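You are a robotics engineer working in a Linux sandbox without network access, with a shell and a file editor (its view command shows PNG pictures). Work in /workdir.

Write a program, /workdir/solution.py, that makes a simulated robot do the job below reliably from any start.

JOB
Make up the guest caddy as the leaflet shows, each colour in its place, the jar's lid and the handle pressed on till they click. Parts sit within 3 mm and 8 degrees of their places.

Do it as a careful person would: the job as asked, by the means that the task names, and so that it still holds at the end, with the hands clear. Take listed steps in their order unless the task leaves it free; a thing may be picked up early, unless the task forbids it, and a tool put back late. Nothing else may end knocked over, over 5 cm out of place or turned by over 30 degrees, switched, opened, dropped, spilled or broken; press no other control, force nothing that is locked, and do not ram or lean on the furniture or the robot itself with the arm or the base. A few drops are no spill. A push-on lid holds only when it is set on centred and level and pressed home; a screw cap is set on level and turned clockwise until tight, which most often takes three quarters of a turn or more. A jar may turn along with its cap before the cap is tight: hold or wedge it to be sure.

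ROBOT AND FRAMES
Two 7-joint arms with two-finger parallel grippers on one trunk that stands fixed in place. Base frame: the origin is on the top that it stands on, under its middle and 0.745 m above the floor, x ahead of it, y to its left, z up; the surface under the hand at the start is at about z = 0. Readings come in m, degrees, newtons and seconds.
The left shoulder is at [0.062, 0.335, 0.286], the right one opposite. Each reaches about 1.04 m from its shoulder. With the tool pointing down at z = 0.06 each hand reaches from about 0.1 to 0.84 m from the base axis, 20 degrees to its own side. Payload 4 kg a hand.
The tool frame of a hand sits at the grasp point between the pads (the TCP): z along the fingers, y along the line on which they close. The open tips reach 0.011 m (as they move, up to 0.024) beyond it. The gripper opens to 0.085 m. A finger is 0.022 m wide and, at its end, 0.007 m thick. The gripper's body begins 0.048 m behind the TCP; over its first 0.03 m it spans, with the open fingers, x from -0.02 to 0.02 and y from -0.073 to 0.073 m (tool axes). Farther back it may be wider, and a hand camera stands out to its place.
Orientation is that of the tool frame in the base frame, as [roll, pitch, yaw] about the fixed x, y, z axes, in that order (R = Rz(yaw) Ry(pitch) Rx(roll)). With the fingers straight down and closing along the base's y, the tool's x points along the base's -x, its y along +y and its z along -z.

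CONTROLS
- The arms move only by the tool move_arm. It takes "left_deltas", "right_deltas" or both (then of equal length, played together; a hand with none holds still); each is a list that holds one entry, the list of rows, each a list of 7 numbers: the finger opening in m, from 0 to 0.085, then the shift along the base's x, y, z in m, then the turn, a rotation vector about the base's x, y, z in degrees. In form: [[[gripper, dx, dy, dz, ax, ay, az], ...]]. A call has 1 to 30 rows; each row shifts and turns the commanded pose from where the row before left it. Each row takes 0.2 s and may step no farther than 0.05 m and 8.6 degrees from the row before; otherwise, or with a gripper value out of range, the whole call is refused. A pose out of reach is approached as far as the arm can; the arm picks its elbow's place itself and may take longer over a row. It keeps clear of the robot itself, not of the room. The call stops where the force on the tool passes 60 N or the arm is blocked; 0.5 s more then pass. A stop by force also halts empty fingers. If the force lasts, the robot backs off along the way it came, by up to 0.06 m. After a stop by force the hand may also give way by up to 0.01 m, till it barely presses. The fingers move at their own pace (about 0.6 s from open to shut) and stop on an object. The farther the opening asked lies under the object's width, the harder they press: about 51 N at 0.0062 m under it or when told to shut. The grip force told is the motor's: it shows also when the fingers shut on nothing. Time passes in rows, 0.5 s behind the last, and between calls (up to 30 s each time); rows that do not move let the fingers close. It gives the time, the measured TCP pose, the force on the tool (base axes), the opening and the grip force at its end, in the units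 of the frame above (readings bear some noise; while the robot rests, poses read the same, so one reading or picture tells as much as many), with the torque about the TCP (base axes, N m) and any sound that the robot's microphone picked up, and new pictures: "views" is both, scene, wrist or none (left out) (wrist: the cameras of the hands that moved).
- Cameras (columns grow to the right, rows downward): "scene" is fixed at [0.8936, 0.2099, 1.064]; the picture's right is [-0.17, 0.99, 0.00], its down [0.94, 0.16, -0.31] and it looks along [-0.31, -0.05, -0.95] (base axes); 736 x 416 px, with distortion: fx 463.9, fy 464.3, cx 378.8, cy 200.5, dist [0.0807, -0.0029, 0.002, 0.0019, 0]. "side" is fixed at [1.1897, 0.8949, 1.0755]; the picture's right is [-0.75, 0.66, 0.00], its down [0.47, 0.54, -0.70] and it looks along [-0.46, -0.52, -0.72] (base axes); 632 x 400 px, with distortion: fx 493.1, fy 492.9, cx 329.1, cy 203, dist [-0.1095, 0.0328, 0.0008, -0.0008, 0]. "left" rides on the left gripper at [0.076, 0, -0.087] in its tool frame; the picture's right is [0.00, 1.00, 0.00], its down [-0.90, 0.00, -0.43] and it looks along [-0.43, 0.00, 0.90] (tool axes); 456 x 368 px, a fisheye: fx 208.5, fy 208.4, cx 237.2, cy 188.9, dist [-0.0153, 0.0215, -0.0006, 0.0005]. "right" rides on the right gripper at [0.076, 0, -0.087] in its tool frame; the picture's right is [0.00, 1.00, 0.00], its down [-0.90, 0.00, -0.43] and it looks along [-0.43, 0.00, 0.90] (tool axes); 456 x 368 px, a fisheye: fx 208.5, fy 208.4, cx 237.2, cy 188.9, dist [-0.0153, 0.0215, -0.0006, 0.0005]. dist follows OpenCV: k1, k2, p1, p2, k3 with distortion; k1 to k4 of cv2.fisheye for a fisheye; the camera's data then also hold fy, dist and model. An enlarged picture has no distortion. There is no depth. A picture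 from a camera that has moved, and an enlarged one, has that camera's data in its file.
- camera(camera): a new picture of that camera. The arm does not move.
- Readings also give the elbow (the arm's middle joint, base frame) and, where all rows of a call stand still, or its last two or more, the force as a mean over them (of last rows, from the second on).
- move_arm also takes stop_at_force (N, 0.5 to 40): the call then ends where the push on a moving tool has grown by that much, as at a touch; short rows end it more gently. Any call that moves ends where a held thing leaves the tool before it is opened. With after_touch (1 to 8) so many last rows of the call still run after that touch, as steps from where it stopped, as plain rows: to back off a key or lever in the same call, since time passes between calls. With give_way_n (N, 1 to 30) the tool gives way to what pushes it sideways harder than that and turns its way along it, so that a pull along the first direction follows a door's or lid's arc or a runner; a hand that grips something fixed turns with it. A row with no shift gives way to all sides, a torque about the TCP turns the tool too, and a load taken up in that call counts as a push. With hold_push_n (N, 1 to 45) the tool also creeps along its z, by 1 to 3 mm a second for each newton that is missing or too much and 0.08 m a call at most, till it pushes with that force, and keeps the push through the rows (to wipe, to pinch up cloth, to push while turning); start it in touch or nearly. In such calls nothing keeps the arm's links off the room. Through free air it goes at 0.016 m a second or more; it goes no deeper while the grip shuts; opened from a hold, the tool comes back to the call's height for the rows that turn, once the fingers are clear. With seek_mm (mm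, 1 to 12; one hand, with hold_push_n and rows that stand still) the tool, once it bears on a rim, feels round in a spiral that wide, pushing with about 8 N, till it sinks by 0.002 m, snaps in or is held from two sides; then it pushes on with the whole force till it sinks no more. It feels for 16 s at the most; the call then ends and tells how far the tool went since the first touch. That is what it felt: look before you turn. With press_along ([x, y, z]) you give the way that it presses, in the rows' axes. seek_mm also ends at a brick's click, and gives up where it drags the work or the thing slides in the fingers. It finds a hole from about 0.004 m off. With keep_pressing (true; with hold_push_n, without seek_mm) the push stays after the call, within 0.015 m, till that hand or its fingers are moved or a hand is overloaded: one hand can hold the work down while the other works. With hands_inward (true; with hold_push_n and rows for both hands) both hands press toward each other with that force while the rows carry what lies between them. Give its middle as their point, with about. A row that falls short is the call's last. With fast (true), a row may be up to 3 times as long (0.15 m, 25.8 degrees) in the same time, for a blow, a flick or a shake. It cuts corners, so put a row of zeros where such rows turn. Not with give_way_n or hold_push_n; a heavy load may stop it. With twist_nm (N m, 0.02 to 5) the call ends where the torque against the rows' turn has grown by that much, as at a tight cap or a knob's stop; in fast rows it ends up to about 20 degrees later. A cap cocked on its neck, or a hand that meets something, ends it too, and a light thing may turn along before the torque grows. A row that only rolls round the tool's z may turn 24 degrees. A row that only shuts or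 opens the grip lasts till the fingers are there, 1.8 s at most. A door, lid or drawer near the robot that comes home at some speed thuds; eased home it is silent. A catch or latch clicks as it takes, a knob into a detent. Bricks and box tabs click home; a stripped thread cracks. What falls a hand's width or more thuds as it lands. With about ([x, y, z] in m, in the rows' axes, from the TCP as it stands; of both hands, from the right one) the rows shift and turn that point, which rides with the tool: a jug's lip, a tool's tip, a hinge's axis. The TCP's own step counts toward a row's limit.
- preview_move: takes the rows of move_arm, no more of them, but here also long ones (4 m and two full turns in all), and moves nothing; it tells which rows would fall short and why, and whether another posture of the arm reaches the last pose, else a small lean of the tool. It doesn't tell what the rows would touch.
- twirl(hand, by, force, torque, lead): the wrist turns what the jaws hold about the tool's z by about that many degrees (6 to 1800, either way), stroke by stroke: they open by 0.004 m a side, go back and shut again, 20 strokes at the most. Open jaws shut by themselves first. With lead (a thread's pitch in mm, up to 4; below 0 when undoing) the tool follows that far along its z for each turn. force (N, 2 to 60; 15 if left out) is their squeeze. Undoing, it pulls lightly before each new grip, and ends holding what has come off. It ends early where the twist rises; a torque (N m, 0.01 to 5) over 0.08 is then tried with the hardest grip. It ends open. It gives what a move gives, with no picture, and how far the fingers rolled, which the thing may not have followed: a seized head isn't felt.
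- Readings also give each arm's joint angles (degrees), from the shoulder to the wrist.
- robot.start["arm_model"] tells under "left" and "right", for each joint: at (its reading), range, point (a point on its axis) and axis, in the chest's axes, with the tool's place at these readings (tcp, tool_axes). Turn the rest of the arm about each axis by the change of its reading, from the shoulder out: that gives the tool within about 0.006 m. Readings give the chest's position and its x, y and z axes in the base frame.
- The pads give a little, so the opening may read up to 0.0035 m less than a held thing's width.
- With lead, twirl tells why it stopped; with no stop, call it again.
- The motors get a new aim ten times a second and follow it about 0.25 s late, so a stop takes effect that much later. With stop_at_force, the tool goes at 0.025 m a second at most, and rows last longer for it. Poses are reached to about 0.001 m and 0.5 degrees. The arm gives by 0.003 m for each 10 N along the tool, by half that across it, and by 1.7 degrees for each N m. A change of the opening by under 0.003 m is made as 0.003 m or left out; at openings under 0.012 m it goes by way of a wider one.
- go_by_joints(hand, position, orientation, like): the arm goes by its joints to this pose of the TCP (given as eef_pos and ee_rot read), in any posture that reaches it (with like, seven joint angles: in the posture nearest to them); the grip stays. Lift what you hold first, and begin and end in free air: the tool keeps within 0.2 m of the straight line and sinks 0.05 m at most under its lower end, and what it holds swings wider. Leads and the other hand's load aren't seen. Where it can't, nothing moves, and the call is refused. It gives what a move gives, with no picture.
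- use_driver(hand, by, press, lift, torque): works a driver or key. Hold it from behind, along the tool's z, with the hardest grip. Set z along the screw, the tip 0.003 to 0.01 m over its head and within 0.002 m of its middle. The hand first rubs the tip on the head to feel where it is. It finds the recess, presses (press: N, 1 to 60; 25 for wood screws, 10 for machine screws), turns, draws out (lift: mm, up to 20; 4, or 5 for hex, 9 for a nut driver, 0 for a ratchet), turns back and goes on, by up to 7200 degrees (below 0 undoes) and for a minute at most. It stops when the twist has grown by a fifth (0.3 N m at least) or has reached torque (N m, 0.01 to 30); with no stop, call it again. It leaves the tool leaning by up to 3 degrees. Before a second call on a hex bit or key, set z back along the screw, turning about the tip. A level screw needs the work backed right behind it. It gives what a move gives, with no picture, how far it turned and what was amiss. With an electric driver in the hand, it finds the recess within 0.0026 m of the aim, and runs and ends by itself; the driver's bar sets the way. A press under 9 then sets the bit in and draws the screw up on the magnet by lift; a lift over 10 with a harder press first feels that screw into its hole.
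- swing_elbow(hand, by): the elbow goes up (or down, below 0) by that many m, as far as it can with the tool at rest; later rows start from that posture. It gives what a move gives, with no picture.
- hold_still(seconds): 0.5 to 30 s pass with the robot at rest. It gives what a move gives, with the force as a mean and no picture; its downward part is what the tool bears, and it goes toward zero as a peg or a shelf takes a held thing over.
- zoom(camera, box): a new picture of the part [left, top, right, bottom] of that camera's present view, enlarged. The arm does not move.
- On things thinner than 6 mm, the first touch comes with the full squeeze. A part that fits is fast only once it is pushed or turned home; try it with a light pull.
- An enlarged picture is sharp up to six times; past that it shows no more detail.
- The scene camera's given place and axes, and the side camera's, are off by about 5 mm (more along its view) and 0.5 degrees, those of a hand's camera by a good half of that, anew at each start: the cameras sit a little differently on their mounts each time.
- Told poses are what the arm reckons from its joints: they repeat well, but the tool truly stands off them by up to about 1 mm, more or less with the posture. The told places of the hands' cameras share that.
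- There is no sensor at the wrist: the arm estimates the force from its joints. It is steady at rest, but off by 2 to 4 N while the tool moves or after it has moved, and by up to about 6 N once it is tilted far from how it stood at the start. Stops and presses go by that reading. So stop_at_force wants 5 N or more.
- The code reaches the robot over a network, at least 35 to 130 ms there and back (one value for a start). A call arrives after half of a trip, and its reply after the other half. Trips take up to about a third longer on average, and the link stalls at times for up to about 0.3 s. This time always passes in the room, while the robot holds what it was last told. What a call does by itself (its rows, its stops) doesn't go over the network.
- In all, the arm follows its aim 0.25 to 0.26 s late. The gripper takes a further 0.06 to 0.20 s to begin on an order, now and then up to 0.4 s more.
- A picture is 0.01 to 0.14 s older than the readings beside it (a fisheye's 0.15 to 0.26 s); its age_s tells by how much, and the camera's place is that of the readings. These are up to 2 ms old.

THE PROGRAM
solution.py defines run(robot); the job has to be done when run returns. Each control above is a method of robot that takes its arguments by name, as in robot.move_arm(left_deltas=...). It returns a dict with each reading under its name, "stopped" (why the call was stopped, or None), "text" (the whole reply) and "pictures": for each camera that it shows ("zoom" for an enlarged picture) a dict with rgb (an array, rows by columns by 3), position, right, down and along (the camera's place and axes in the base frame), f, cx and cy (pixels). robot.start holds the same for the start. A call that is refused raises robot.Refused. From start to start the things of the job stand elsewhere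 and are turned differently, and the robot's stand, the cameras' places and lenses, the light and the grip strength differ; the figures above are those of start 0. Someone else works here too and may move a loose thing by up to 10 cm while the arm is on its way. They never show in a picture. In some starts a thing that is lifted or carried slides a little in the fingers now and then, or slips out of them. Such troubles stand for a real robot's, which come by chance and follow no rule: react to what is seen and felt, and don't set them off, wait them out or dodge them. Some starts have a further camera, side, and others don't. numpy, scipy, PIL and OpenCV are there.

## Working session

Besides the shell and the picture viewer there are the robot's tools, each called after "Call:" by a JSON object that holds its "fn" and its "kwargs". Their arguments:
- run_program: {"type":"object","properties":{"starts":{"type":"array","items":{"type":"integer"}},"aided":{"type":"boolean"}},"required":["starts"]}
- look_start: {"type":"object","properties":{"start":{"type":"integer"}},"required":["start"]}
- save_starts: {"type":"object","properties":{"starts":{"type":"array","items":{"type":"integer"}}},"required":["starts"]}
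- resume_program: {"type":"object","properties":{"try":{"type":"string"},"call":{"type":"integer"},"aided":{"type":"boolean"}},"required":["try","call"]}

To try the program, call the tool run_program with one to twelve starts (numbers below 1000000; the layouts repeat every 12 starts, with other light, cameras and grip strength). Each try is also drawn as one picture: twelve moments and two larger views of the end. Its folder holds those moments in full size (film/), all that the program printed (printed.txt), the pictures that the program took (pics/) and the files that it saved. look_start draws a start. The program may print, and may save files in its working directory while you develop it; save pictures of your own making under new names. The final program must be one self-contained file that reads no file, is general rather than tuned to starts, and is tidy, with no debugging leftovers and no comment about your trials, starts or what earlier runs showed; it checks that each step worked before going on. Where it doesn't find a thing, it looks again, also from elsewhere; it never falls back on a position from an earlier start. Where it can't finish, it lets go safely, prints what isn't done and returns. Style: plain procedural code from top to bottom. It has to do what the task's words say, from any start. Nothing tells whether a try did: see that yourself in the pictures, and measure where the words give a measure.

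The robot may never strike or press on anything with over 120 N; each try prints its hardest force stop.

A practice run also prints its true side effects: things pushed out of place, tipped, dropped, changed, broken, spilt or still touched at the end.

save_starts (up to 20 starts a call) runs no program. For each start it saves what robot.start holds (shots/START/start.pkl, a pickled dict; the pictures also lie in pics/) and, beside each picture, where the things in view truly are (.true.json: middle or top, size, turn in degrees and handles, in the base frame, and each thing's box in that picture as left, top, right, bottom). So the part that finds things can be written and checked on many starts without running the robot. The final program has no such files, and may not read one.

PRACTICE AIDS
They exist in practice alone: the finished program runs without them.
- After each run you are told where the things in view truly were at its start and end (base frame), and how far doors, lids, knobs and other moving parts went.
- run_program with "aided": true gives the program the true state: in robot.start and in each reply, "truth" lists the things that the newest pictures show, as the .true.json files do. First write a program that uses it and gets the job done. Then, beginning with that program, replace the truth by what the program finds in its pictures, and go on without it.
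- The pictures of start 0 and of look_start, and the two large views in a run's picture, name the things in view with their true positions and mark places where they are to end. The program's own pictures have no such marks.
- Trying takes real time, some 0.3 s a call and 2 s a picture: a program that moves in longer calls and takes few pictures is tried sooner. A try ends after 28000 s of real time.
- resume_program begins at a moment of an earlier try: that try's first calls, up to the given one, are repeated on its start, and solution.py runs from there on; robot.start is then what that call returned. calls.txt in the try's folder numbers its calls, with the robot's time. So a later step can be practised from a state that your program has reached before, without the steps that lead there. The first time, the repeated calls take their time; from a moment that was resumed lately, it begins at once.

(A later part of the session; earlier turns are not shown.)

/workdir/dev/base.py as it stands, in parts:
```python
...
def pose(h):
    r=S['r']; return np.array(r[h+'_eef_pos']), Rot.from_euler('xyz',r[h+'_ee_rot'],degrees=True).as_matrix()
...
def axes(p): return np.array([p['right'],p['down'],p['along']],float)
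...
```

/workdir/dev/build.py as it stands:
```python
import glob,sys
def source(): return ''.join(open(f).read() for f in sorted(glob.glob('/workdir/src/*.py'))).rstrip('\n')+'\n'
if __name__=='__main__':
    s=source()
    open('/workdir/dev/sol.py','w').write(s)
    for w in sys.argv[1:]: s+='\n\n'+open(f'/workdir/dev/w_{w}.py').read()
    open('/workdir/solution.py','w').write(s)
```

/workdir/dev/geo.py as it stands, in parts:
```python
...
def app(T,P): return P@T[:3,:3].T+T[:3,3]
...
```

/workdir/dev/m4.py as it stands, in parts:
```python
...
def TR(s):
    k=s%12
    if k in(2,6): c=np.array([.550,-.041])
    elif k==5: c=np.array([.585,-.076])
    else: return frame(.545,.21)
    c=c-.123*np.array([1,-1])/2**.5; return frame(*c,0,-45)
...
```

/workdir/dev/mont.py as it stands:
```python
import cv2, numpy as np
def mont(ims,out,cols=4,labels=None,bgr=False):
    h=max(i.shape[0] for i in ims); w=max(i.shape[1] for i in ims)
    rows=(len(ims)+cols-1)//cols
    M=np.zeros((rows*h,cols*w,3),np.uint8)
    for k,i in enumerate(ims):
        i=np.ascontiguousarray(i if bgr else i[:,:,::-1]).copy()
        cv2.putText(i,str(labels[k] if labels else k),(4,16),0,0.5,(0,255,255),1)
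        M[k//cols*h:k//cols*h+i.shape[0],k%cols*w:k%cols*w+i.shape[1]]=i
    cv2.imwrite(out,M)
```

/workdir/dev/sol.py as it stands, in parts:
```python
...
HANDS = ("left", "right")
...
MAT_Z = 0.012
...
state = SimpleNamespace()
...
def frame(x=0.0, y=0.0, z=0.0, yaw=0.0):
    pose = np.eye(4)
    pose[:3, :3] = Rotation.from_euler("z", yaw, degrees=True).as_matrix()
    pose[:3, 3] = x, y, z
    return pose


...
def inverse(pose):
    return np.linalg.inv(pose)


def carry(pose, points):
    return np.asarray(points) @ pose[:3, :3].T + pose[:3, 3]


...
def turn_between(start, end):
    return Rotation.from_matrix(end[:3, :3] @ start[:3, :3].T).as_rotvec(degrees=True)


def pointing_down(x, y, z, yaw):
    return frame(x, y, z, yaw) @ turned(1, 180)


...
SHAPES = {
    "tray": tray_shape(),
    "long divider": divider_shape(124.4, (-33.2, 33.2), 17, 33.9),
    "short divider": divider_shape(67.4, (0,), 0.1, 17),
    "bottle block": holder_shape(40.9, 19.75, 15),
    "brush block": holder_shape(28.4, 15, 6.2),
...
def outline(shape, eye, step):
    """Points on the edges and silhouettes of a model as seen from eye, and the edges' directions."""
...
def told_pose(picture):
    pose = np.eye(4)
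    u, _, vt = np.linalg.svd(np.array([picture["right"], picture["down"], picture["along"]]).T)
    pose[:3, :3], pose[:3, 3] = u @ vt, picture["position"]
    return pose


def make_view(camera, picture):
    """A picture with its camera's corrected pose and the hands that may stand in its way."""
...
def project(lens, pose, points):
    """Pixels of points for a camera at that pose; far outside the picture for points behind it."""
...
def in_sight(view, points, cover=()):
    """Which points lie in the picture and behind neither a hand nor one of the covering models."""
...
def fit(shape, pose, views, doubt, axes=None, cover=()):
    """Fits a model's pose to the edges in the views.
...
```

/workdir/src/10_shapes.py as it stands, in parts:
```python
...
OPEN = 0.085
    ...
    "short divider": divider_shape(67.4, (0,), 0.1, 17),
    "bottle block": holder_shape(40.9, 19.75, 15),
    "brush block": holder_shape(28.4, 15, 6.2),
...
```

```bash
cd /workdir/dev; cat > t_fit.py <<'EOF'
from sol import *
import pickle,time
L=pickle.load(open('../runs/005_start10/log.pkl','rb'))
state.mount={c:np.eye(4) for c in('left','right','scene','side')}
for i,p in enumerate(L): print(i,p['cam'],p['tag'],np.round(p['box']) if p['box'] is not None else None,round(p['f']),end=' | ')
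print()
T0=frame(.545,.21,MAT_Z)
for i in range(0,37):
    p=L[i]; state.now=p['read']; v=make_view(p['cam'],p)
    t=time.time();T,s=fit(SHAPES['tray'],frame(.008,-.006,0,0)@T0@frame(yaw=2),[v],(20,20,5,1,1,4))
    print(i,p['tag'],np.round((T[:3,3]-T0[:3,3])*1e3,2),np.round(turn_between(T0,T),2),round(s,2),round(time.time()-t,2))
EOF
python3 t_fit.py
```

```text
0 scene handle [291. 108. 431. 176.] 2485 | 1 scene tray [304. 150. 449. 249.] 1987 | 2 side handle [323. 154. 399. 244.] 2148 | 3 side tray [274. 192. 384. 271.] 2473 | 4 side brush [430. 236. 472. 297.] 3167 | 5 side jar [382. 253. 418. 293.] 4774 | 6 side lid [334. 278. 371. 321.] 4484 | 7 side short [349. 262. 395. 307.] 4276 | 8 side sock [347. 238. 369. 263.] 7131 | 9 side hfoot [378. 223. 399. 246.] 7131 | 10 left tray [108.  37. 345. 188.] 280 | 11 left slot [114. 112. 158. 151.] 1498 | 12 left slot [306.  81. 348. 114.] 1545 | 13 left slot2 [178.  42. 258.  76.] 954 | 14 left long [159. 171. 332. 219.] 508 | 15 left tray [164.  41. 295. 244.] 381 | 16 left slot [218. 215. 245. 249.] 1701 | 17 left slot [211.  36. 246.  72.] 1612 | 18 left slot2 [168. 120. 195. 190.] 1242 | 19 left long [299.  60. 338. 234.] 443 | 20 left tray [124.  94. 352. 203.] 343 | 21 left slot [311. 132. 351. 168.] 1701 | 22 left slot [125. 131. 164. 167.] 1701 | 23 left slot2 [204. 179. 272. 204.] 1391 | 24 left long [136.  50. 341.  68.] 352 | 25 left tray [178.  42. 310. 245.] 382 | 26 left slot [227.  36. 262.  72.] 1619 | 27 left slot [230. 216. 257. 250.] 1701 | 28 left slot2 [279. 119. 306. 191.] 1235 | 29 left long [135.  61. 176. 235.] 442 | 30 left handle [128. 236. 346. 312.] 340 | 31 left hfoot [292. 228. 330. 267.] 1701 | 32 left htop [301. 264. 360. 323.] 928 | 33 left hfoot [144. 228. 181. 267.] 1701 | 34 left htop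 [113. 265. 172. 324.] 927 | 35 left hgrip [195. 281. 278. 331.] 943 | 36 left leaf None 208 | 37 left brush [169. 223. 209. 301.] 993 | 38 left brush2 [108. 219. 170. 282.] 1029 | 39 left jar [208. 150. 269. 217.] 1396 | 40 left lid [225.  37. 290. 100.] 979 | 41 left short [199. 113. 319. 136.] 721 | 42 left block [255. 211. 321. 259.] 1278 | 43 left carton [280. 160. 329. 224.] 1358 | 44 left bottle [160.  35. 207.  77.] 1231 | 45 left brush [ 89. 119. 168. 175.] 819 | 46 left brush2 [117.  54. 197. 130.] 779 | 47 left jar [198. 149. 258. 216.] 1394 | 48 left lid [294. 157. 359. 221.] 1169 | 49 left short [271. 141. 299. 242.] 899 | 50 left block [141. 192. 195. 256.] 1303 | 51 left carton [200. 211. 247. 262.] 1701 | 52 left bottle [324. 126. 381. 168.] 1104 | 53 left brush [275.   0. 345.  54.] 657 | 54 left brush2 [328.  40. 406. 113.] 520 | 55 left jar [204.  90. 270. 152.] 1312 | 56 left lid [194. 181. 249. 244.] 1442 | 57 left short [162. 162. 274. 187.] 820 | 58 left block [132.  13. 213.  75.] 696 | 59 left carton [135.  87. 189. 147.] 1199 | 60 left bottle [262. 205. 296. 261.] 1564 | 61 right dish [260.  86. 341. 143.] 936 | 62 right tblock [196.  14. 252.  70.] 928 | 63 right soap [204. 201. 254. 242.] 1701 | 64 right bottle [204. 101. 238. 136.] 1701 | 65 right short [209. 162. 319. 187.] 822 | 66 right dish [184.  57. 239. 138.] 901 | 67 right tblock [125. 143. 181. 196.] 1353 | 68 right soap [308. 138. 358. 190.] 1440 | 69 right bottle [197. 152. 230. 203.] 1701 | 70 right short [268.  72. 295. 187.] 714 | 71 right dish [141. 137. 218. 192.] 1090 | 72 right tblock [228. 194. 274. 244.] 1701 | 73 right soap [220.   9. 281.  60.] 971 | 74 right bottle [240. 145. 271. 195.] 1701 | 75 right short [150.  89. 272. 110.] 678 | Traceback (most recent call last):
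  File "/workdir/dev/t_fit.py", line 9, in <module>
    p=L[i]; state.now=p['read']; v=make_view(p['cam'],p)
                                   ~~~~~~~~~^^^^^^^^^^^^
  File "/workdir/dev/sol.py", line 279, in make_view
    hands=[(gripper_shape(width_of(h)), tool_pose(h), h) for h in HANDS])
                          ~~~~~~~~^^^
  File "/workdir/dev/sol.py", line 472, in width_of
    return float(np.clip(state.now[hand + "_width"], 0, OPEN))
                         ~~~~~~~~~^^^^^^^^^^^^^^^^^
KeyError: 'left_width'
```

```bash
cd /workdir/dev; python3 - <<'EOF'
import pickle
L=pickle.load(open('../runs/005_start10/log.pkl','rb'))
print(L[0]['read']); print(L[10]['read']); print({k:v for k,v in L[10].items() if k not in('rgb','read')})
EOF
head -c 1500 ../runs/005_start10/printed.txt; cat geo.py | head -80
```

```text
{'stopped': None, 'text': '5.25 times; it has an f, cx and cy of its own', '5.25 times; it has an f, cx and cy of its own': ''}
{'stopped': None, 'text': '1.34 times; it has an f, cx and cy of its own', '1.34 times; it has an f, cx and cy of its own': ''}
{'position': array([0.5257, 0.2235, 0.3062]), 'right': array([ 1.722e-01,  9.850e-01, -6.000e-04]), 'down': array([ 0.8878, -0.1549,  0.4334]), 'along': array([ 0.4269, -0.0752, -0.9012]), 'f': 280.0, 'cx': 255.0, 'cy': 378.5, 'age_s': 0.161, 'cam': 'left', 'tag': 'tray', 'box': [np.float64(108.04313847761708), np.float64(37.23528771567308), np.float64(345.03792298454835), np.float64(187.72326322755802)]}
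right goto [ 0.45 -0.25  0.3 ] err [ 0.3 -0.7  0.5] [ 0.2 -0.  -0.1] F [1.3, -1.5, -0.1] w 0.0852 0.1 None t 2.1 [16.7, 13.0, 7.0, 92.8, -1.8, 74.2, 170.6]
left goto [0.55 0.4  0.3 ] err [-0.5  0.9  0.1] [0. 0. 0.] F [0.2, -1.4, -0.5] w 0.0852 0.2 None t 4.8 [5.3, 26.6, 22.6, 74.5, -10.1, 80.8, -163.2]
left goto [0.6  0.21 0.22] err [-0.4 -0.4 -0.3] [0.25 0.26 0.1 ] F [0.0, -0.4, -0.1] w 0.0852 0.1 None t 7.0 [24.3, 37.9, 22.3, 70.5, -13.7, 74.5, -172.7]
left goto [0.6  0.21 0.22] err [ 0.8  0.1 -0.6] [ 0.06 -0.21  0.1 ] F [0.6, -2.3, -1.0] w 0.0852 0.2 None t 8.5 [24.2, 37.6, 22.2, 71.0, -13.8, 73.7, -172.5]
left goto [0.55 0.21 0.22] err [-0.1 -0.1  1.6] [-0.2  0.2 -0.3] F [0.4, -1.6, -0.7] w 0.0852 0.1 None t 11.5 [15.9, 30.4, 3.9, 81.6, -2.3, 68.3, -101.4]
left goto [0.53 0.21 0.22] err [-0.9  0.1  0.3] [ 0.3 -0.1  0.2] F [0.2, -1.3, -0.2] w 0.0852 0.1 None t 14.6 [2.7, 29.4, -18.3, 85.5, 10.0, 66.7, -23.0]
left goto [0.55 0.21 0.22] err [-0.7 -0.2  0.3] [ 0.2  0.2 -0.1] F [0.4, -1.8, -0.8] w 0.0852 0.1 None t 17.8 [-9.3, 36.5, -40.3, 80.5, 24.0, 71.9, 57.1]
left goto [0.6  0.21 0.22] err [ 0.4 -0.9  0.2] [-0.1  0.  -0.1] F [1.3, -3.8, -0.6] w 0.0852 0.1 None t 21.0 [4.0, 38.1, -15.9, 69.7, 10.0, 73.4, -19.4]
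left goto [0.56 0.49 0.2 ] err [ 0.1  0.7 -0.2] [ 0.2 -0.2  0.4] F [0.2, -1.7, -1.2] w 0.0852 0.1 None t 23.6 [-27.3, 35.3, -16.2, 79.0, 10.2, 66.9, 9.6]
left goto [0.54 0.52 0.2 ] err [-0.5 -1.1  0.4] [ 0.1 -0.2 -0.2] F [0.6, -1.4, 0.3] w 0.0852 0.1 None t 26.9 [-17import sys; sys.path.insert(0,'/workdir/dev')
from base import *
from mont import mont
from scipy.optimize import least_squares
np.set_printoptions(precision=4,suppress=True,linewidth=160)
def frame(x=0,y=0,z=0,yaw=0):
    T=np.eye(4);T[:3,:3]=Rot.from_euler('z',yaw,degrees=True).as_matrix();T[:3,3]=x,y,z;return T
def twist(v):
    T=np.eye(4);T[:3,:3]=Rot.from_rotvec(v[3:]).as_matrix();T[:3,3]=v[:3];return T
def app(T,P): return P@T[:3,:3].T+T[:3,3]
def outline(shape,eye,n=12):
    P,D=[],[]
    s=(np.arange(n)+.5)/n*1.9-.95
    def line(a,b):
        a,b=np.array(a,float),np.array(b,float)
        P.append((a+b)/2+s[:,None]*(b-a)/2);D.append(np.tile((b-a)/np.linalg.norm(b-a),(n,1)))
    def ring(c,r,k):
        u,v=np.eye(3)[(k+1)%3],np.eye(3)[(k+2)%3];a=np.arange(3*n)[:,None]*2*np.pi/(3*n)
        P.append(c+r*(np.cos(a)*u+np.sin(a)*v));D.append(-np.sin(a)*u+np.cos(a)*v)
    for kind,*q in shape:
        if kind=='box':
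            c,h=np.array(q[0],float),np.array(q[1],float)
            for k in range(3):
                for a in(-1,1):
                    for b in(-1,1):
                        e=np.zeros(3);e[(k+1)%3]=a;e[(k+2)%3]=b;f=np.eye(3)[k]
                        line(c+(e-f)*h,c+(e+f)*h)
        elif kind=='line': line(*q)
        elif kind=='ring': ring(np.array(q[0],float),q[1],2)
        elif kind in('cyl','tube'):
            c,r,h,k=np.array(q[0],float),*q[1:];ax=np.eye(3)[k]
            if kind=='cyl': ring(c+h*ax,r,k);ring(c-h*ax,r,k)
            e=eye-c;e[k]=0;d=np.linalg.norm(e);e/=d;co=min(r/d,1)
            for sg in(-1,1):
                o=r*(co*e+sg*np.sqrt(1-co*co)*np.cross(ax,e));line(c+o-h*ax,c+o+h*ax)
    return np.vstack(P),np.vstack(D)
def hidden(shape,eye,P,eps=3e-4):
    out=np.zeros(len(P),bool);d=P-eye;d[np.abs(d)<1e-9]=1e-9
    for kind,*q in shape:
        if kind in('box','mass'):
            o=eye-q[0];h=np.array(q[1])-eps
            a,b=(-h-o)/d,(h-o)/d;t0,t1=np.minimum(a,b).max(1),np.maximum(a,b).min(1)
        elif kind in('cyl','tube'):
            o=eye-q[0];r,h,k=q[1]-eps,q[2]-eps,q[3];m=np.arange(3)!=k
            A=(d[:,m]**2).sum(1);B=d[:,m]@o[m];disc=B*B-A*(o[m]@o[m]-r*r);rt=np.sqrt(np.maximum(disc,0))
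            a,b=(-h-o[k])/d[:,k],(h-o[k])/d[:,k]
            t0,t1=np.maximum((-B-rt)/A,np.minimum(a,b)),np.minimum((-B+rt)/A,np.maximum(a,b))
        else: continue
        out|=(t0<t1)&(t0<1)&(t1>0)
    return out
def cam(p,he=None,off=0):
    q=dict(p)
    if he is not None:
        A=axes(p);q['position']=p['position']+he[:3]@A
        A=Rot.from_rotvec(he[3:]).as_matrix().T@A
        q['right'],q['down'],q['along']=A
    q['cx']=p['cx']+off;q['cy']=p['cy']+off
    return q
def measure(p,P,D,reach,sig):
    if 'soft' not in p: p['soft']=cv2.GaussianBlur(np.sqrt(p['rgb'].astype(np.float32)+8)*16,(0,0),0.8)
    uv=project(p,P);t=project(p,P+1e-4*D)-uv;t/=np.linalg.norm(t,axis=1)[:,None]+1e-12;n=np.c_[-t[:,1],t[:,0]]
    s=np.arange(-reach,reach+.01,.5);prof=0
    for k in(-3,-1,1,3):
        g=(uv[:,None]+k*t[:,None]+s[None,:,None]*n[:,None]).astype(np.float32)
        prof=prof+cv2.remap(p['soft'],g[...,0],g[...,1],cv2.INTER_LINEAR,borderMode=cv2.BORDER_REPLICATE)/4
    g=np.linalg.norm(prof[:,2:]-prof[:,:-2],axis=2);s=s[1:-1]
    pk=(g[:,1:-1]>=g[:,:-2])&(g[:,1:-1]>g[:,2:])
    sc=pk*np.minimum(g[:,1:-1],25)*np.exp(-s[1:-1]**2/(2*sig**2))
    i=sc.argmax(1)+1;r=np.arange(len(P));a,b,c=g[r,i-1],g[r,i],g[r,i+1]
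    o=s[i]+.25*(a-c)/np.minimum(a-2*b+c,-1e-6)
    H,W=p['rgb'].shape[:2]
    ok=(sc.max(1)>0.5)&(b>3)&(uv.min(1)>4)&(uv[:,0]<W-5)&(uv[:,1]<H-5)
    return uv+o[:,None]*n,n,ok*np.minimum(b/12,1)
def draw(p,items,k=2):
    im=cv2.resize(p['rgb'],None,fx=k,fy=k,interpolation=cv2.INTER_CUBIC)
    for shape,T in items:
        eye=app(np.linalg.inv(T),p['position']);P,D=outline(shape,eye,30);P=P[~hidden(shape,eye,P)]
        if len(P):
          for u,v in project(p,app(T,P)):
            if abs(u)<5000 and abs(v)<5000: cv2.circle(im,(int(round((u+.5)*k-.5)),int(round((v+.5)*k-.5))),1,(255,0,0),-1)
```

```bash
cd /workdir/dev; cat > dbg.py <<'EOF'
import sys; sys.path.insert(0,'/workdir/dev')
import numpy as np, cv2, pickle
from mont import mont
np.set_printoptions(precision=4,suppress=True,linewidth=170)
def draw(S,view,items,k=2,cover=(),col=(255,0,0)):
    im=cv2.resize(np.asarray(view.lens['rgb']),None,fx=k,fy=k,interpolation=cv2.INTER_CUBIC)
    for shape,T in items:
        P,D=S.outline(shape,S.carry(S.inverse(T),view.pose[:3,3]),0.0012);P=S.carry(T,P)
        P=P[S.in_sight(view,P,[(shape,T),*cover])]
        for u,v in S.project(view.lens,view.pose,P):
            x,y=int(round((u+.5)*k-.5)),int(round((v+.5)*k-.5))
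            im[max(y,0):y+1+(k>1),max(x,0):x+1+(k>1)]=col
    return im
EOF
cat > t_fit.py <<'EOF'
from sol import *
import sol,pickle,time
from dbg import *
L=pickle.load(open('../runs/005_start10/log.pkl','rb'))
state.mount={c:np.eye(4) for c in('left','right','scene','side')}
seat=np.eye(4);seat[:3,:3]=np.array([[0,1,0],[-.903,0,-.43],[-.43,0,.903]]).T;seat[:3,3]=.076,0,-.087
def V(i):
    p=L[i]; now={}
    for h in HANDS:
        T=told_pose(p)@inverse(seat) if p['cam']==h else pointing_down(0,0,2,0)
        now|={h+'_width':.085,h+'_eef_pos':T[:3,3],h+'_ee_rot':Rotation.from_matrix(T[:3,:3]).as_euler('xyz',degrees=True)}
    state.now=now; return make_view(p['cam'],p)
T0=frame(.545,.21,MAT_Z)
if __name__=='__main__':
  ims=[]
  for i in (1,3,10,15,20,25):
    v=V(i)
    t=time.time();T,s=fit(SHAPES['tray'],frame(.008,-.006,0,0)@T0@frame(yaw=2),[v],(20,20,5,1,1,4))
    print(i,L[i]['tag'],np.round((T[:3,3]-T0[:3,3])*1e3,2),np.round(turn_between(T0,T),2),round(s,2),round(time.time()-t,2))
    ims.append(draw(sol,v,[(SHAPES['tray'],T)],1))
  mont(ims,'a.png',3)
EOF
python3 t_fit.py
```

```text
1 tray [ 1.26 -8.76 -7.68] [-0.29 -0.36 -0.  ] 0.89 0.14
3 tray [-0.63 -0.64 -3.11] [ 0.36 -0.21 -0.11] 0.95 0.13
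10 tray [-0.7  -2.48  2.11] [-0.26  0.07 -0.22] 0.96 0.14
15 tray [-2.16 -0.19  2.8 ] [-0.17  0.23 -0.15] 0.94 0.14
20 tray [0.07 2.24 2.42] [ 0.22 -0.   -0.06] 0.95 0.15
25 tray [ 2.37 -0.68  2.29] [ 0.08 -0.13 -0.36] 0.9 0.14
```

View /workdir/dev/a.png

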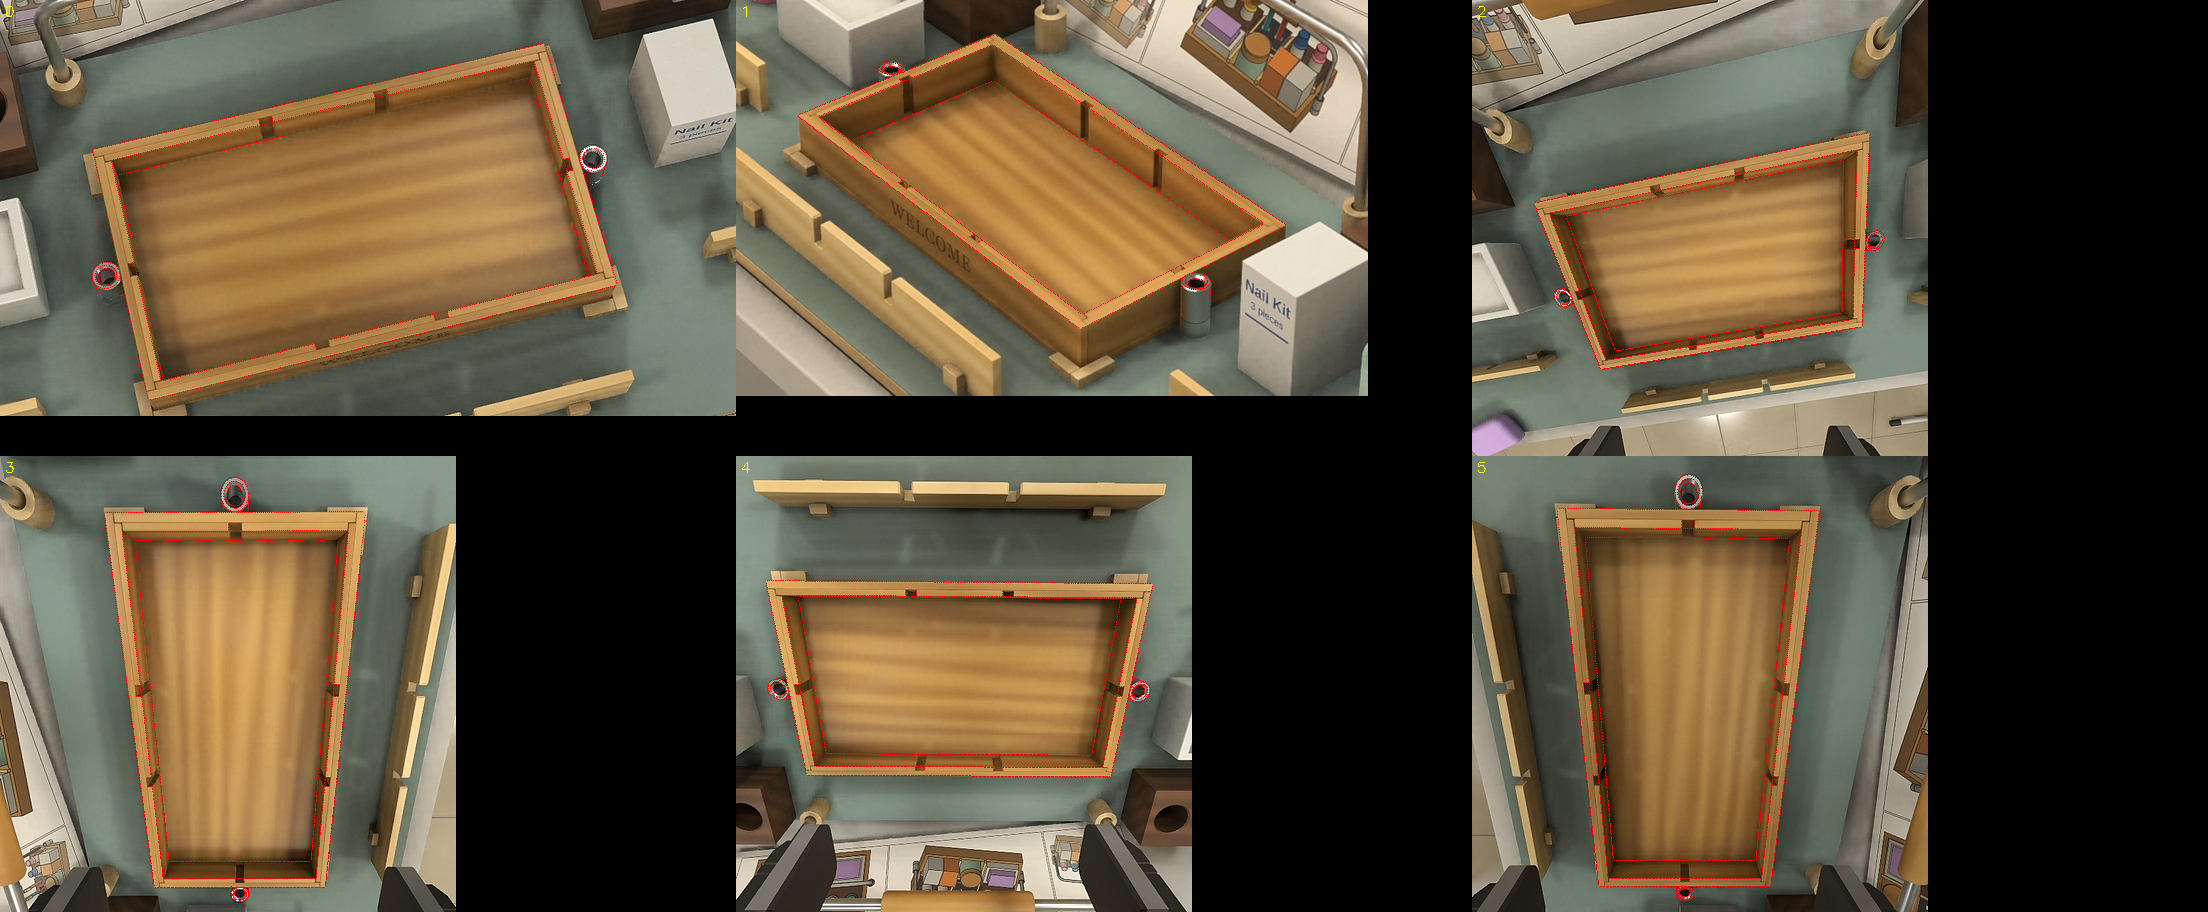

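```bash
cd /workdir/dev; cat > truth.py <<'EOF'
import json,glob,numpy as np
def things(s):
    out={}
    for f in glob.glob(f'/workdir/shots/{s}/pics/*.true.json'):
        for t in json.load(open(f))['things']: out[(t['name'],tuple(t['centre']))]=t
    return list(out.values())
EOF
python3 - <<'EOF'
from truth import *
from m4 import TR,app
for s in range(12):
    T=np.linalg.inv(TR(s)); print(s,end=': ')
    for t in sorted(things(s),key=lambda t:t['name']):
        c=np.array(t['centre']);p=app(T,c)*1e3
        dl,dr=[np.hypot(*(c[:2]-(.062,y))) for y in(.335,-.335)]
        if 'divider' in t['name'] and s not in(0,2,5) or t['name']=='travel toothbrush' and s not in(0,2,5): continue
        n=t['name'].replace('travel ','').replace(' bottle','').replace(' carton','').replace('toothbrush block','tblock').replace('bottle block','blk')
        print(f"{n[:7]}({p[0]:.0f},{p[1]:.0f},{t['yaw']:.0f})L{dl*100:.0f}R{dr*100:.0f}",end=' ')
    print()
EOF
```

```text
0: bath ca(-108,292,90)L41R92 blk(-108,-205,90)L50R51 blk(-108,205,90)L38R84 lavende(120,-240,90)L70R68 long di(123,0,90)L62R82 nail ki(-23,196,90)L47R87 short d(60,-255,90)L66R62 short d(60,255,90)L56R97 soap di(122,-320,174)L75R65 tblock(-108,-305,90)L57R45 body wa(99,-389,-74)L78R60 conditi(143,343,137)L66R109 lotion(-53,-398,-65)L68R45 shampoo(17,-404,146)L73R52 toothbr(-117,344,90)L43R96 toothbr(-67,392,90)L49R103 
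1: bath ca(-108,292,90)L41R92 blk(-17,-207,28)L57R58 blk(-108,205,90)L38R84 lavende(123,-226,37)L70R68 nail ki(-23,196,90)L47R87 soap di(80,-393,-145)L77R58 tblock(-24,-387,138)L69R49 body wa(-95,-329,58)L60R44 conditi(-107,385,166)L46R100 lotion(22,-286,-40)L65R57 shampoo(107,-300,173)L73R64 
2: bath ca(136,318,-132)L74R88 blk(-108,-205,45)L40R36 blk(-120,274,59)L51R83 lavende(123,-274,93)L64R31 long di(123,0,45)L62R57 nail ki(-23,196,45)L54R75 short d(60,-255,45)L58R31 short d(60,255,45)L64R81 soap di(-23,-215,45)L48R34 tblock(-108,-305,45)L44R27 body wa(-47,-342,76)L51R21 conditi(67,368,-121)L71R92 lotion(19,-296,-179)L55R26 shampoo(139,-347,28)L68R26 toothbr(-117,344,45)L56R90 toothbr(-67,392,45)L63R95 
3: bath ca(-108,292,90)L41R92 blk(-108,-205,90)L50R51 blk(-108,205,90)L38R84 lavende(122,-320,110)L75R65 nail ki(113,191,-69)L60R95 soap di(-6,-226,1)L59R57 tblock(-108,-305,90)L57R45 body wa(-84,-391,178)L65R43 conditi(50,397,-160)L60R108 lotion(72,-393,138)L76R58 shampoo(2,-352,-136)L68R52 
4: bath ca(-108,292,90)L41R92 blk(-108,-205,90)L50R51 blk(-108,205,90)L38R84 lavende(131,-299,-129)L75R66 nail ki(105,229,6)L60R97 soap di(-23,-215,90)L57R57 tblock(-8,-312,-94)L65R53 body wa(50,-380,135)L73R56 conditi(3,357,-172)L54R102 lotion(-73,-375,118)L65R44 shampoo(128,-223,43)L70R69 
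5: bath ca(-107,292,45)L57R85 blk(-108,-205,45)L45R35 blk(-108,205,45)L52R76 lavende(144,-282,-113)L71R34 long di(123,0,45)L67R58 nail ki(-22,196,45)L58R75 short d(61,-255,45)L62R32 short d(61,255,45)L69R82 soap di(-23,-215,45)L53R34 tblock(-108,-305,45)L49R25 body wa(-64,-364,-110)L55R19 conditi(-52,341,145)L64R89 lotion(116,-355,169)L71R27 shampoo(28,-347,-49)L63R23 toothbr(-117,344,45)L60R90 toothbr(-67,392,45)L67R94 
6: bath ca(-108,292,45)L53R85 blk(-108,-205,45)L40R36 blk(-108,205,45)L47R76 lavende(120,-240,45)L63R34 nail ki(111,216,-46)L67R78 soap di(-23,-215,45)L48R34 tblock(-108,-305,45)L44R27 body wa(97,-302,119)L63R27 conditi(-10,387,-147)L67R94 lotion(-42,-286,11)L49R27 shampoo(-62,-365,1)L51R19 
7: bath ca(-29,192,130)L46R87 blk(-108,-205,90)L50R51 blk(-108,205,90)L38R84 lavende(115,-293,73)L73R65 nail ki(126,317,-114)L64R106 soap di(-23,-215,90)L57R57 tblock(57,-381,-110)L74R56 body wa(-66,-329,125)L62R47 conditi(10,369,122)L55R104 lotion(-20,-305,90)L63R52 shampoo(-25,-395,163)L69R48 
8: bath ca(-108,292,90)L41R92 blk(-108,-205,90)L50R51 blk(-108,205,90)L38R84 lavende(-17,-390,149)L69R49 nail ki(15,219,-179)L51R91 soap di(-23,-215,90)L57R57 tblock(-88,-301,-88)L58R46 body wa(-137,-363,125)L60R39 conditi(21,385,-85)L57R106 lotion(107,-305,178)L73R64 shampoo(142,-356,-48)L79R65 
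9: bath ca(105,328,171)L62R105 blk(-108,-205,90)L50R51 blk(-108,205,90)L38R84 lavende(125,-295,-88)L74R66 nail ki(120,178,92)L61R94 soap di(-23,-215,90)L57R57 tblock(-85,-300,-1)L58R47 body wa(-183,-376,-88)L58R34 conditi(74,391,-84)L62R109 lotion(68,-357,-30)L73R58 shampoo(-32,-381,9)L68R48 
10: bath ca(-108,292,90)L41R92 blk(-108,-205,90)L50R51 blk(-108,205,90)L38R84 lavende(142,-302,106)L76R67 nail ki(-23,196,90)L47R87 soap di(-23,-215,90)L57R57 tblock(-108,-305,90)L57R45 body wa(-108,-382,90)L63R41 conditi(136,336,-112)L65R108 lotion(-20,-305,90)L63R52 shampoo(8,-372,-78)L70R52 
11: bath ca(-108,292,90)L41R92 blk(-108,-205,90)L50R51 blk(-108,205,90)L38R84 lavende(112,-294,140)L73R65 nail ki(-23,196,90)L47R87 soap di(0,-221,-4)L59R58 tblock(-77,-305,-133)L59R47 body wa(-129,-378,64)L62R39 conditi(12,344,-123)L54R102 lotion(-34,-387,-43)L68R48 shampoo(59,-384,-52)L74R57 
```

```bash
cd /workdir; cat > src/30_motion.py <<'EOF'

# ---------------------------------------------------------------- moving

def tool_pose(hand):
    pose = np.eye(4)
    pose[:3, :3] = Rotation.from_euler("xyz", state.now[hand + "_ee_rot"], degrees=True).as_matrix()
    pose[:3, 3] = state.now[hand + "_eef_pos"]
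    return pose


def width_of(hand):
    return float(np.clip(state.now[hand + "_width"], 0, OPEN))


def step_between(start, end):
    return np.r_[end[:3, 3] - start[:3, 3], turn_between(start, end)]


def stepped(pose, step):
    """The pose shifted by step[:3] and turned in its place by step[3:] (degrees), in base axes."""
    pose = pose.copy()
    pose[:3, :3] = Rotation.from_rotvec(step[3:], degrees=True).as_matrix() @ pose[:3, :3]
    pose[:3, 3] += step[:3]
    return pose


def send(hand, steps, **options):
    """One call of the arm, with the opening that the hand was last given. Returns why it stopped."""
    rows = [[float(state.opening[hand]), *map(float, step)] for step in steps]
    state.now = state.now | state.robot.move_arm(**{hand + "_deltas": [rows]}, views="none", **options)
    return state.now["stopped"]


def follow(hand, poses, stride=0.035, **options):
    """Moves the tool straight from pose to pose. Returns why it stopped, if it did."""
    path = [tool_pose(hand)]
    for pose in poses:
        start, step = path[-1], step_between(path[-1], pose)
        count = int(max(np.linalg.norm(step[:3]) / stride, np.linalg.norm(step[3:]) / 7)) + 1
        path += [stepped(start, step * k / count) for k in range(1, count + 1)]
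    for first in range(1, len(path), 30):
        leg = [tool_pose(hand)] + path[first:first + 30]
        if send(hand, [step_between(a, b) for a, b in zip(leg, leg[1:])], **options):
            return state.now["stopped"]
    return None
EOF
cat > dev/w_fine.py <<'EOF'
def run(robot):
    np.set_printoptions(precision=2,suppress=True,linewidth=170)
    state.robot=robot; state.now=dict(robot.start); state.opening={h:OPEN for h in HANDS}
    h='left'
    def err(G): return step_between(G,tool_pose(h))*[1e3,1e3,1e3,1,1,1]
    Z=np.zeros(6)
    follow(h,[pointing_down(.55,.35,.3,-45)])
    for k,G in enumerate([pointing_down(.545,.21,.1,-90),pointing_down(.6,.25,.15,-180),pointing_down(.55,.2,.12,-250)]):
        follow(h,[G]); print('arrive',err(G))
        for i in range(3): send(h,[Z]*3); print(' zero',err(G),state.now['left_force'])
        for i in range(2): state.now|=robot.hold_still(seconds=2); print(' hold',err(G))
        for i in range(5): send(h,[step_between(tool_pose(h),G)]+[Z]*(2*k)); print(' corr',err(G),state.now['time'])
        for i in range(6): send(h,[[.0003,0,0,0,0,0]]); print(' +x.3',err(G))
        for i in range(6): send(h,[[0,0,0,0,0,.15]]); print(' +yaw.15',err(G))
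        follow(h,[G]); print('back',err(G))
        for i in range(4): follow(h,[stepped(tool_pose(h),np.array([0,0,-.008,0,0,0]))],stop_at_force=8); print(' down',err(G),state.now['left_force'],state.now['time'])
    print(state.now['text'])
EOF
python3 dev/build.py fine
```

```text
(no output)
```

Call:
{"fn": "run_program", "kwargs": {"starts": [0]}}

```text
start 0: the program ran to its end; ended at 100 s after 85 calls; force stops 0; side effects: none; picture: runs/006_start0/film.png
truly, at the start (base frame, m): long divider middle [0.668, 0.21, 0.029], turned 90.0 degrees; short divider middle [0.605, -0.045, 0.029], turned 90.0 degrees; short divider middle [0.605, 0.465, 0.029], turned 90.0 degrees; bottle block middle [0.437, 0.005, 0.034], turned 90.0 degrees; bottle block middle [0.437, 0.415, 0.034], turned 90.0 degrees; toothbrush block middle [0.437, -0.095, 0.034], turned 90.0 degrees; soap dish middle [0.667, -0.11, 0.034], turned 174.0 degrees; lavender soap middle [0.665, -0.03, 0.023], turned 90.0 degrees; travel shampoo bottle middle [0.562, -0.194, 0.054], turned 146.0 degrees; travel conditioner bottle middle [0.688, 0.553, 0.054], turned 137.0 degrees; travel body wash bottle middle [0.644, -0.179, 0.054], turned -74.0 degrees; travel lotion bottle middle [0.492, -0.188, 0.054], turned -65.0 degrees; travel toothbrush middle [0.428, 0.554, 0.076], turned 90.0 degrees; travel toothbrush middle [0.478, 0.602, 0.076], turned 90.0 degrees; bath cap carton middle [0.437, 0.502, 0.047], turned 90.0 degrees; nail kit carton middle [0.522, 0.406, 0.047], turned 90.0 degrees
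truly, at the end (base frame, m): long divider middle [0.668, 0.21, 0.029], turned 90.0 degrees; short divider middle [0.605, -0.045, 0.029], turned 90.0 degrees; short divider middle [0.605, 0.465, 0.029], turned 90.0 degrees; bottle block middle [0.437, 0.005, 0.034], turned 90.0 degrees; bottle block middle [0.437, 0.415, 0.034], turned 90.0 degrees; toothbrush block middle [0.437, -0.095, 0.034], turned 90.0 degrees; soap dish middle [0.667, -0.11, 0.034], turned 174.0 degrees; lavender soap middle [0.665, -0.03, 0.023], turned 90.0 degrees; travel shampoo bottle middle [0.562, -0.194, 0.054], turned 146.0 degrees; travel conditioner bottle middle [0.688, 0.553, 0.054], turned 137.0 degrees; travel body wash bottle middle [0.644, -0.179, 0.054], turned -74.0 degrees; travel lotion bottle middle [0.492, -0.188, 0.054], turned -65.0 degrees; travel toothbrush middle [0.428, 0.554, 0.076], turned 90.0 degrees; travel toothbrush middle [0.478, 0.602, 0.076], turned 90.0 degrees; bath cap carton middle [0.437, 0.502, 0.047], turned 90.0 degrees; nail kit carton middle [0.522, 0.406, 0.047], turned 90.0 degrees
 -0.  -0.   0.1]
 +yaw.15 [ 1.4 -0.2  0.3 -0.  -0.   0.6]
 +yaw.15 [ 1.4 -0.2  0.3 -0.  -0.   0.6]
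 +yaw.15 [ 1.4 -0.2  0.3 -0.  -0.   0.6]
back [ 0.   1.   0.3 -0.  -0.   0.1]
 down [-0.3  1.  -7.8 -0.   0.1  0.1] [0.7, -1.6, 0.3] 62.3
 down [  0.2   0.7 -15.6  -0.   -0.    0.1] [-1.5, -0.7, -0.1] 63.2
 down [ -0.2   0.6 -24.5  -0.    0.1   0.1] [-0.9, -1.2, -1.2] 64.2
 down [  0.1   0.6 -31.5  -0.   -0.    0.1] [-0.9, -2.0, 0.0] 65.2
arrive [-0.8   0.3  -1.2   0.22 -0.03  0.1 ]
 zero [-0.4   0.3  -1.3   0.22 -0.03  0.2 ] [0.1, -0.1, -1.5]
 zero [-0.4   0.3  -1.3   0.22 -0.03  0.2 ] [0.1, -0.2, -1.5]
 zero [-0.4   0.3  -1.3   0.22 -0.03  0.2 ] [0.1, -0.1, -1.5]
 hold [-0.4   0.3  -1.3   0.22 -0.03  0.2 ]
 hold [-0.4   0.3  -1.3   0.22 -0.03  0.2 ]
 corr [-0.5  -0.7   0.   -0.32 -0.01 -0.3 ] 78.6
 corr [0.1  0.1  0.6  0.19 0.07 0.2 ] 80.2
 corr [ 0.1   0.3  -0.3   0.19  0.07  0.2 ] 81.9
 corr [ 0.1   0.    0.4  -0.32 -0.01 -0.3 ] 83.5
 corr [ 0.2  0.3  0.  -0.   0.   0.1] 85.1
 +x.3 [ 0.2  0.3 -0.1 -0.   0.   0.1]
 +x.3 [ 0.2  0.3 -0.1 -0.   0.   0.1]
 +x.3 [ 0.2  0.3 -0.1 -0.   0.   0.1]
 +x.3 [ 1.   0.3 -0.1 -0.   0.   0.1]
 +x.3 [ 0.9  0.3 -0.1 -0.   0.   0.1]
 +x.3 [ 1.   0.3 -0.1 -0.   0.   0.1]
 +yaw.15 [ 0.9  0.3 -0.1 -0.   0.   0.1]
 +yaw.15 [ 0.9  0.3 -0.1 -0.   0.   0.1]
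 +yaw.15 [ 0.9  0.2 -0.1 -0.  -0.   0.6]
 +yaw.15 [ 1.   0.3 -0.1 -0.  -0.   0.6]
 +yaw.15 [ 0.9  0.3 -0.1 -0.  -0.   0.6]
 +yaw.15 [ 1.   0.2 -0.2 -0.   0.   1.1]
back [ 0.2  0.   0.  -0.   0.   0.1]
 down [ 0.2   0.1  -8.6   0.09  0.03  0.1 ] [1.7, -0.6, 0.0] 97.0
 down [  0.7  -0.1 -15.8  -0.    0.    0.1] [1.1, 0.2, -0.7] 97.9
 down [  0.8   0.  -24.2  -0.    0.    0.1] [2.4, -0.2, 0.2] 98.9
 down [  0.3  -0.2 -32.   -0.    0.    0.1] [1.1, -0.6, 0.2] 99.8
time: 99.8
left_eef_pos: [0.5503, 0.1998, 0.088]
left_ee_rot: [180.0, 0.0, -69.9]
left_force: [1.1, -0.6, 0.2]
left_torque: [0.01, 0.31, -0.02]
left_width: 0.0851
left_finger_force: 0.1
left_joint angles: [4.0, 42.0, -17.6, 90.8, 15.5, 49.6, 42.4]
left_elbow: [0.3401, 0.316, 0.6]
right_eef_pos: [0.375, 0.0344, 0.3603]
right_ee_rot: [-180.0, 0.0, 180.0]
right_force: [-0.2, -0.2, -0.2]
right_torque: [0.01, -0.05, 0.02]
right_width: 0.0851
right_finger_force: 0.1
right_joint angles: [50.1, 23.3, 1.7, 67.1, -0.7, 89.5, 131.5]
right_elbow: [0.171, -0.205, 0.672]
left joints allow a turn about the tool's z of: [170.0, -220.0]
chest position: [0.0001, 0.0001, 0.2856]
chest axes: [[1.0, 0.0, 0.0], [0.0, 1.0, 0.0], [0.0, 0.0, 1.0]]
```

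```bash
cd /workdir; head -52 runs/006_start0/printed.txt; python3 -c "
import pickle;d=pickle.load(open('shots/0/start.pkl','rb'));print(d['arm_model']['left']);print(d.keys())"
```

```text
arrive [-0.8  0.7 -0.6 -0.2 -0.1  0.1]
 zero [-0.8  0.9 -0.1 -0.2 -0.2  0.2] [-0.2, -0.4, -0.8]
 zero [-0.8  0.9 -0.2 -0.2 -0.2  0.2] [-0.2, -0.4, -0.8]
 zero [-0.8  0.9 -0.1 -0.2 -0.2  0.2] [-0.1, -0.4, -0.7]
 hold [-0.8  0.9 -0.1 -0.2 -0.2  0.2]
 hold [-0.8  0.9 -0.1 -0.2 -0.2  0.2]
 corr [ 0.2  0.1 -0.1 -0.2 -0.1  0.2] 14.1
 corr [ 0.2 -0.4  0.   0.1  0.3 -0.2] 15.0
 corr [-0.2  0.5  0.2  0.   0.3 -0.2] 15.8
 corr [ 0.2 -0.8  0.4  0.1 -0.2  0.3] 16.6
 corr [-0.3  0.6  0.4  0.1 -0.2 -0.2] 17.5
 +x.3 [-0.3  0.4  0.6  0.1 -0.2 -0.2]
 +x.3 [ 1.   0.6  0.2  0.1 -0.2 -0.2]
 +x.3 [ 0.3  0.4 -0.8  0.1 -0.2 -0.2]
 +x.3 [ 1.5  0.5 -0.4  0.1 -0.2 -0.2]
 +x.3 [ 1.3  0.2 -0.2  0.1 -0.2 -0.2]
 +x.3 [ 1.9  0.3 -0.4  0.1 -0.2 -0.2]
 +yaw.15 [ 1.8  0.2 -0.5  0.1 -0.2 -0.2]
 +yaw.15 [ 1.8  0.1 -0.5  0.1 -0.2  0.3]
 +yaw.15 [ 1.8  0.3 -0.5  0.1 -0.2  0.3]
 +yaw.15 [ 1.8  0.2 -0.5  0.1 -0.2  0.3]
 +yaw.15 [ 1.8  0.1 -0.5  0.1 -0.2  0.8]
 +yaw.15 [ 1.8  0.2 -0.6  0.1 -0.2  0.8]
back [-0.3  0.   0.6 -0.3  0.1 -0.2]
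 down [ 0.3  0.1 -7.5 -0.3  0.2 -0.1] [1.6, -1.3, 0.3] 29.2
 down [ -0.3   0.  -15.3  -0.3   0.2  -0.2] [1.0, -0.3, 0.4] 30.2
 down [ -0.1   0.2 -23.6  -0.3   0.2  -0.2] [-0.6, -0.6, 0.2] 31.2
 down [ -0.1  -0.1 -31.6  -0.3   0.2  -0.2] [-0.8, 0.5, -0.4] 32.1
arrive [-0.4  0.7  0.2  0.  -0.1 -0. ]
 zero [-0.3  0.6  0.5  0.  -0.2  0.2] [0.5, 1.1, -2.2]
 zero [-0.4  0.6  0.4  0.  -0.2  0.2] [0.5, 1.1, -2.2]
 zero [-0.4  0.6  0.4  0.  -0.2  0.2] [0.5, 1.1, -2.3]
 hold [-0.3  0.6  0.4  0.  -0.2  0.2]
 hold [-0.3  0.6  0.4  0.  -0.2  0.2]
 corr [-0.3  0.6  0.4  0.  -0.2  0.2] 45.5
 corr [-0.1 -0.6 -0.5 -0.1  0.3 -0.3] 46.8
 corr [ 0.4 -0.2 -0.2 -0.  -0.   0.1] 48.0
 corr [ 0.4 -0.2 -0.2 -0.  -0.   0.1] 49.2
 corr [-0.9  0.5  0.7 -0.  -0.   0.1] 50.5
 +x.3 [-0.9  0.5  0.6 -0.  -0.   0.1]
 +x.3 [ 0.3  0.9  0.5 -0.  -0.   0.1]
 +x.3 [ 0.2  0.8  0.4 -0.  -0.   0.1]
 +x.3 [ 0.3  0.8  0.5 -0.  -0.   0.1]
 +x.3 [ 1.5 -0.3  0.5 -0.  -0.   0.1]
 +x.3 [ 1.4 -0.2  0.3 -0.  -0.   0.1]
 +yaw.15 [ 1.4 -0.2  0.3 -0.  -0.   0.1]
 +yaw.15 [ 1.4 -0.2  0.3 -0.  -0.   0.1]
 +yaw.15 [ 1.4 -0.2  0.3 -0.  -0.   0.1]
 +yaw.15 [ 1.4 -0.2  0.3 -0.  -0.   0.6]
 +yaw.15 [ 1.4 -0.2  0.3 -0.  -0.   0.6]
 +yaw.15 [ 1.4 -0.2  0.3 -0.  -0.   0.6]
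back [ 0.   1.   0.3 -0.  -0.   0.1]
{'at': [23.05, 16.43, 56.6, 96.24, -14.17, 74.95, -143.78], 'range': [[-175.0, 175.0], [-126.0, 126.0], [-175.0, 175.0], [2.0, 145.0], [-175.0, 175.0], [-117.0, 117.0], [-175.0, 175.0]], 'point': [[0.06, 0.33, -0.1283], [0.0621, 0.3349, 0.0], [0.1194, 0.3175, 0.2018], [0.1775, 0.289, 0.4021], [0.3433, 0.4026, 0.3466], [0.4259, 0.4629, 0.3192], [0.4262, 0.4628, 0.1517]], 'axis': [[0.0, 0.0, -1.0], [0.3915, 0.9202, 0.0], [0.2603, -0.1108, 0.9591], [-0.5213, 0.82, 0.2362], [0.7796, 0.5702, -0.259], [-0.5904, 0.8071, -0.0002], [0.0007, 0.0002, -1.0]], 'slides': [False, False, False, False, False, False, False], 'tcp': [0.4263, 0.4628, 0.0097], 'tool_axes': [[-1.0, 0.0006, -0.0007], [0.0006, 1.0, 0.0002], [0.0007, 0.0002, -1.0]]}
dict_keys(['stopped', 'text', 'time', 'left_eef_pos', 'left_ee_rot', 'left_force', 'left_torque', 'left_width', 'left_finger_force', 'left_joint angles', 'left_elbow', 'right_eef_pos', 'right_ee_rot', 'right_force', 'right_torque', 'right_width', 'right_finger_force', 'right_joint angles', 'right_elbow', 'chest position', 'chest axes', 'pictures', 'arm_model'])
```

```bash
cd /workdir; cat > dev/w_fine.py <<'EOF'
def run(robot):
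    np.set_printoptions(precision=2,suppress=True,linewidth=170)
    state.robot=robot; state.now=dict(robot.start); state.opening={h:OPEN for h in HANDS}
    h='left'; K=np.array([1e3,1e3,1e3,1,1,1])
    Z=np.zeros(6)
    follow(h,[pointing_down(.55,.35,.3,-45)])
    follow(h,[pointing_down(.545,.21,.12,-90)]); send(h,[Z]*3)
    def series(name,rows,n):
        G=tool_pose(h); out=[]
        rows=np.array(rows,float); k=np.abs(rows).sum(0).argmax()
        oth=[]
        for i in range(n):
            send(h,rows/K); e=step_between(G,tool_pose(h))*K; out.append(e[k]); oth.append(np.abs(e-rows.sum(0)*(i+1)))
        print(name,rows[:,k],np.array(out),'worst',np.max(oth,0))
    E=np.eye(6)
    for k in (5,3):
        series('rot',[.1*E[k]],8); series('rot',[-.7*E[k]],4); series('rot',[1.2*E[k]],3); series('rot',[-1.1*E[k],1.0*E[k]],8)
        series('rot',[-.8*E[k]],1)
    for k in (0,1):
        series('pos',[.2*E[k]],10); series('pos',[-1.4*E[k]],4); series('pos',[2.3*E[k]],4); series('pos',[-3.2*E[k],3.0*E[k]],8); series('pos',[-.2*E[k]+5*E[2],-5*E[2]+.0*E[k]],1)
EOF
python3 dev/build.py fine
```

```text
(no output)
```

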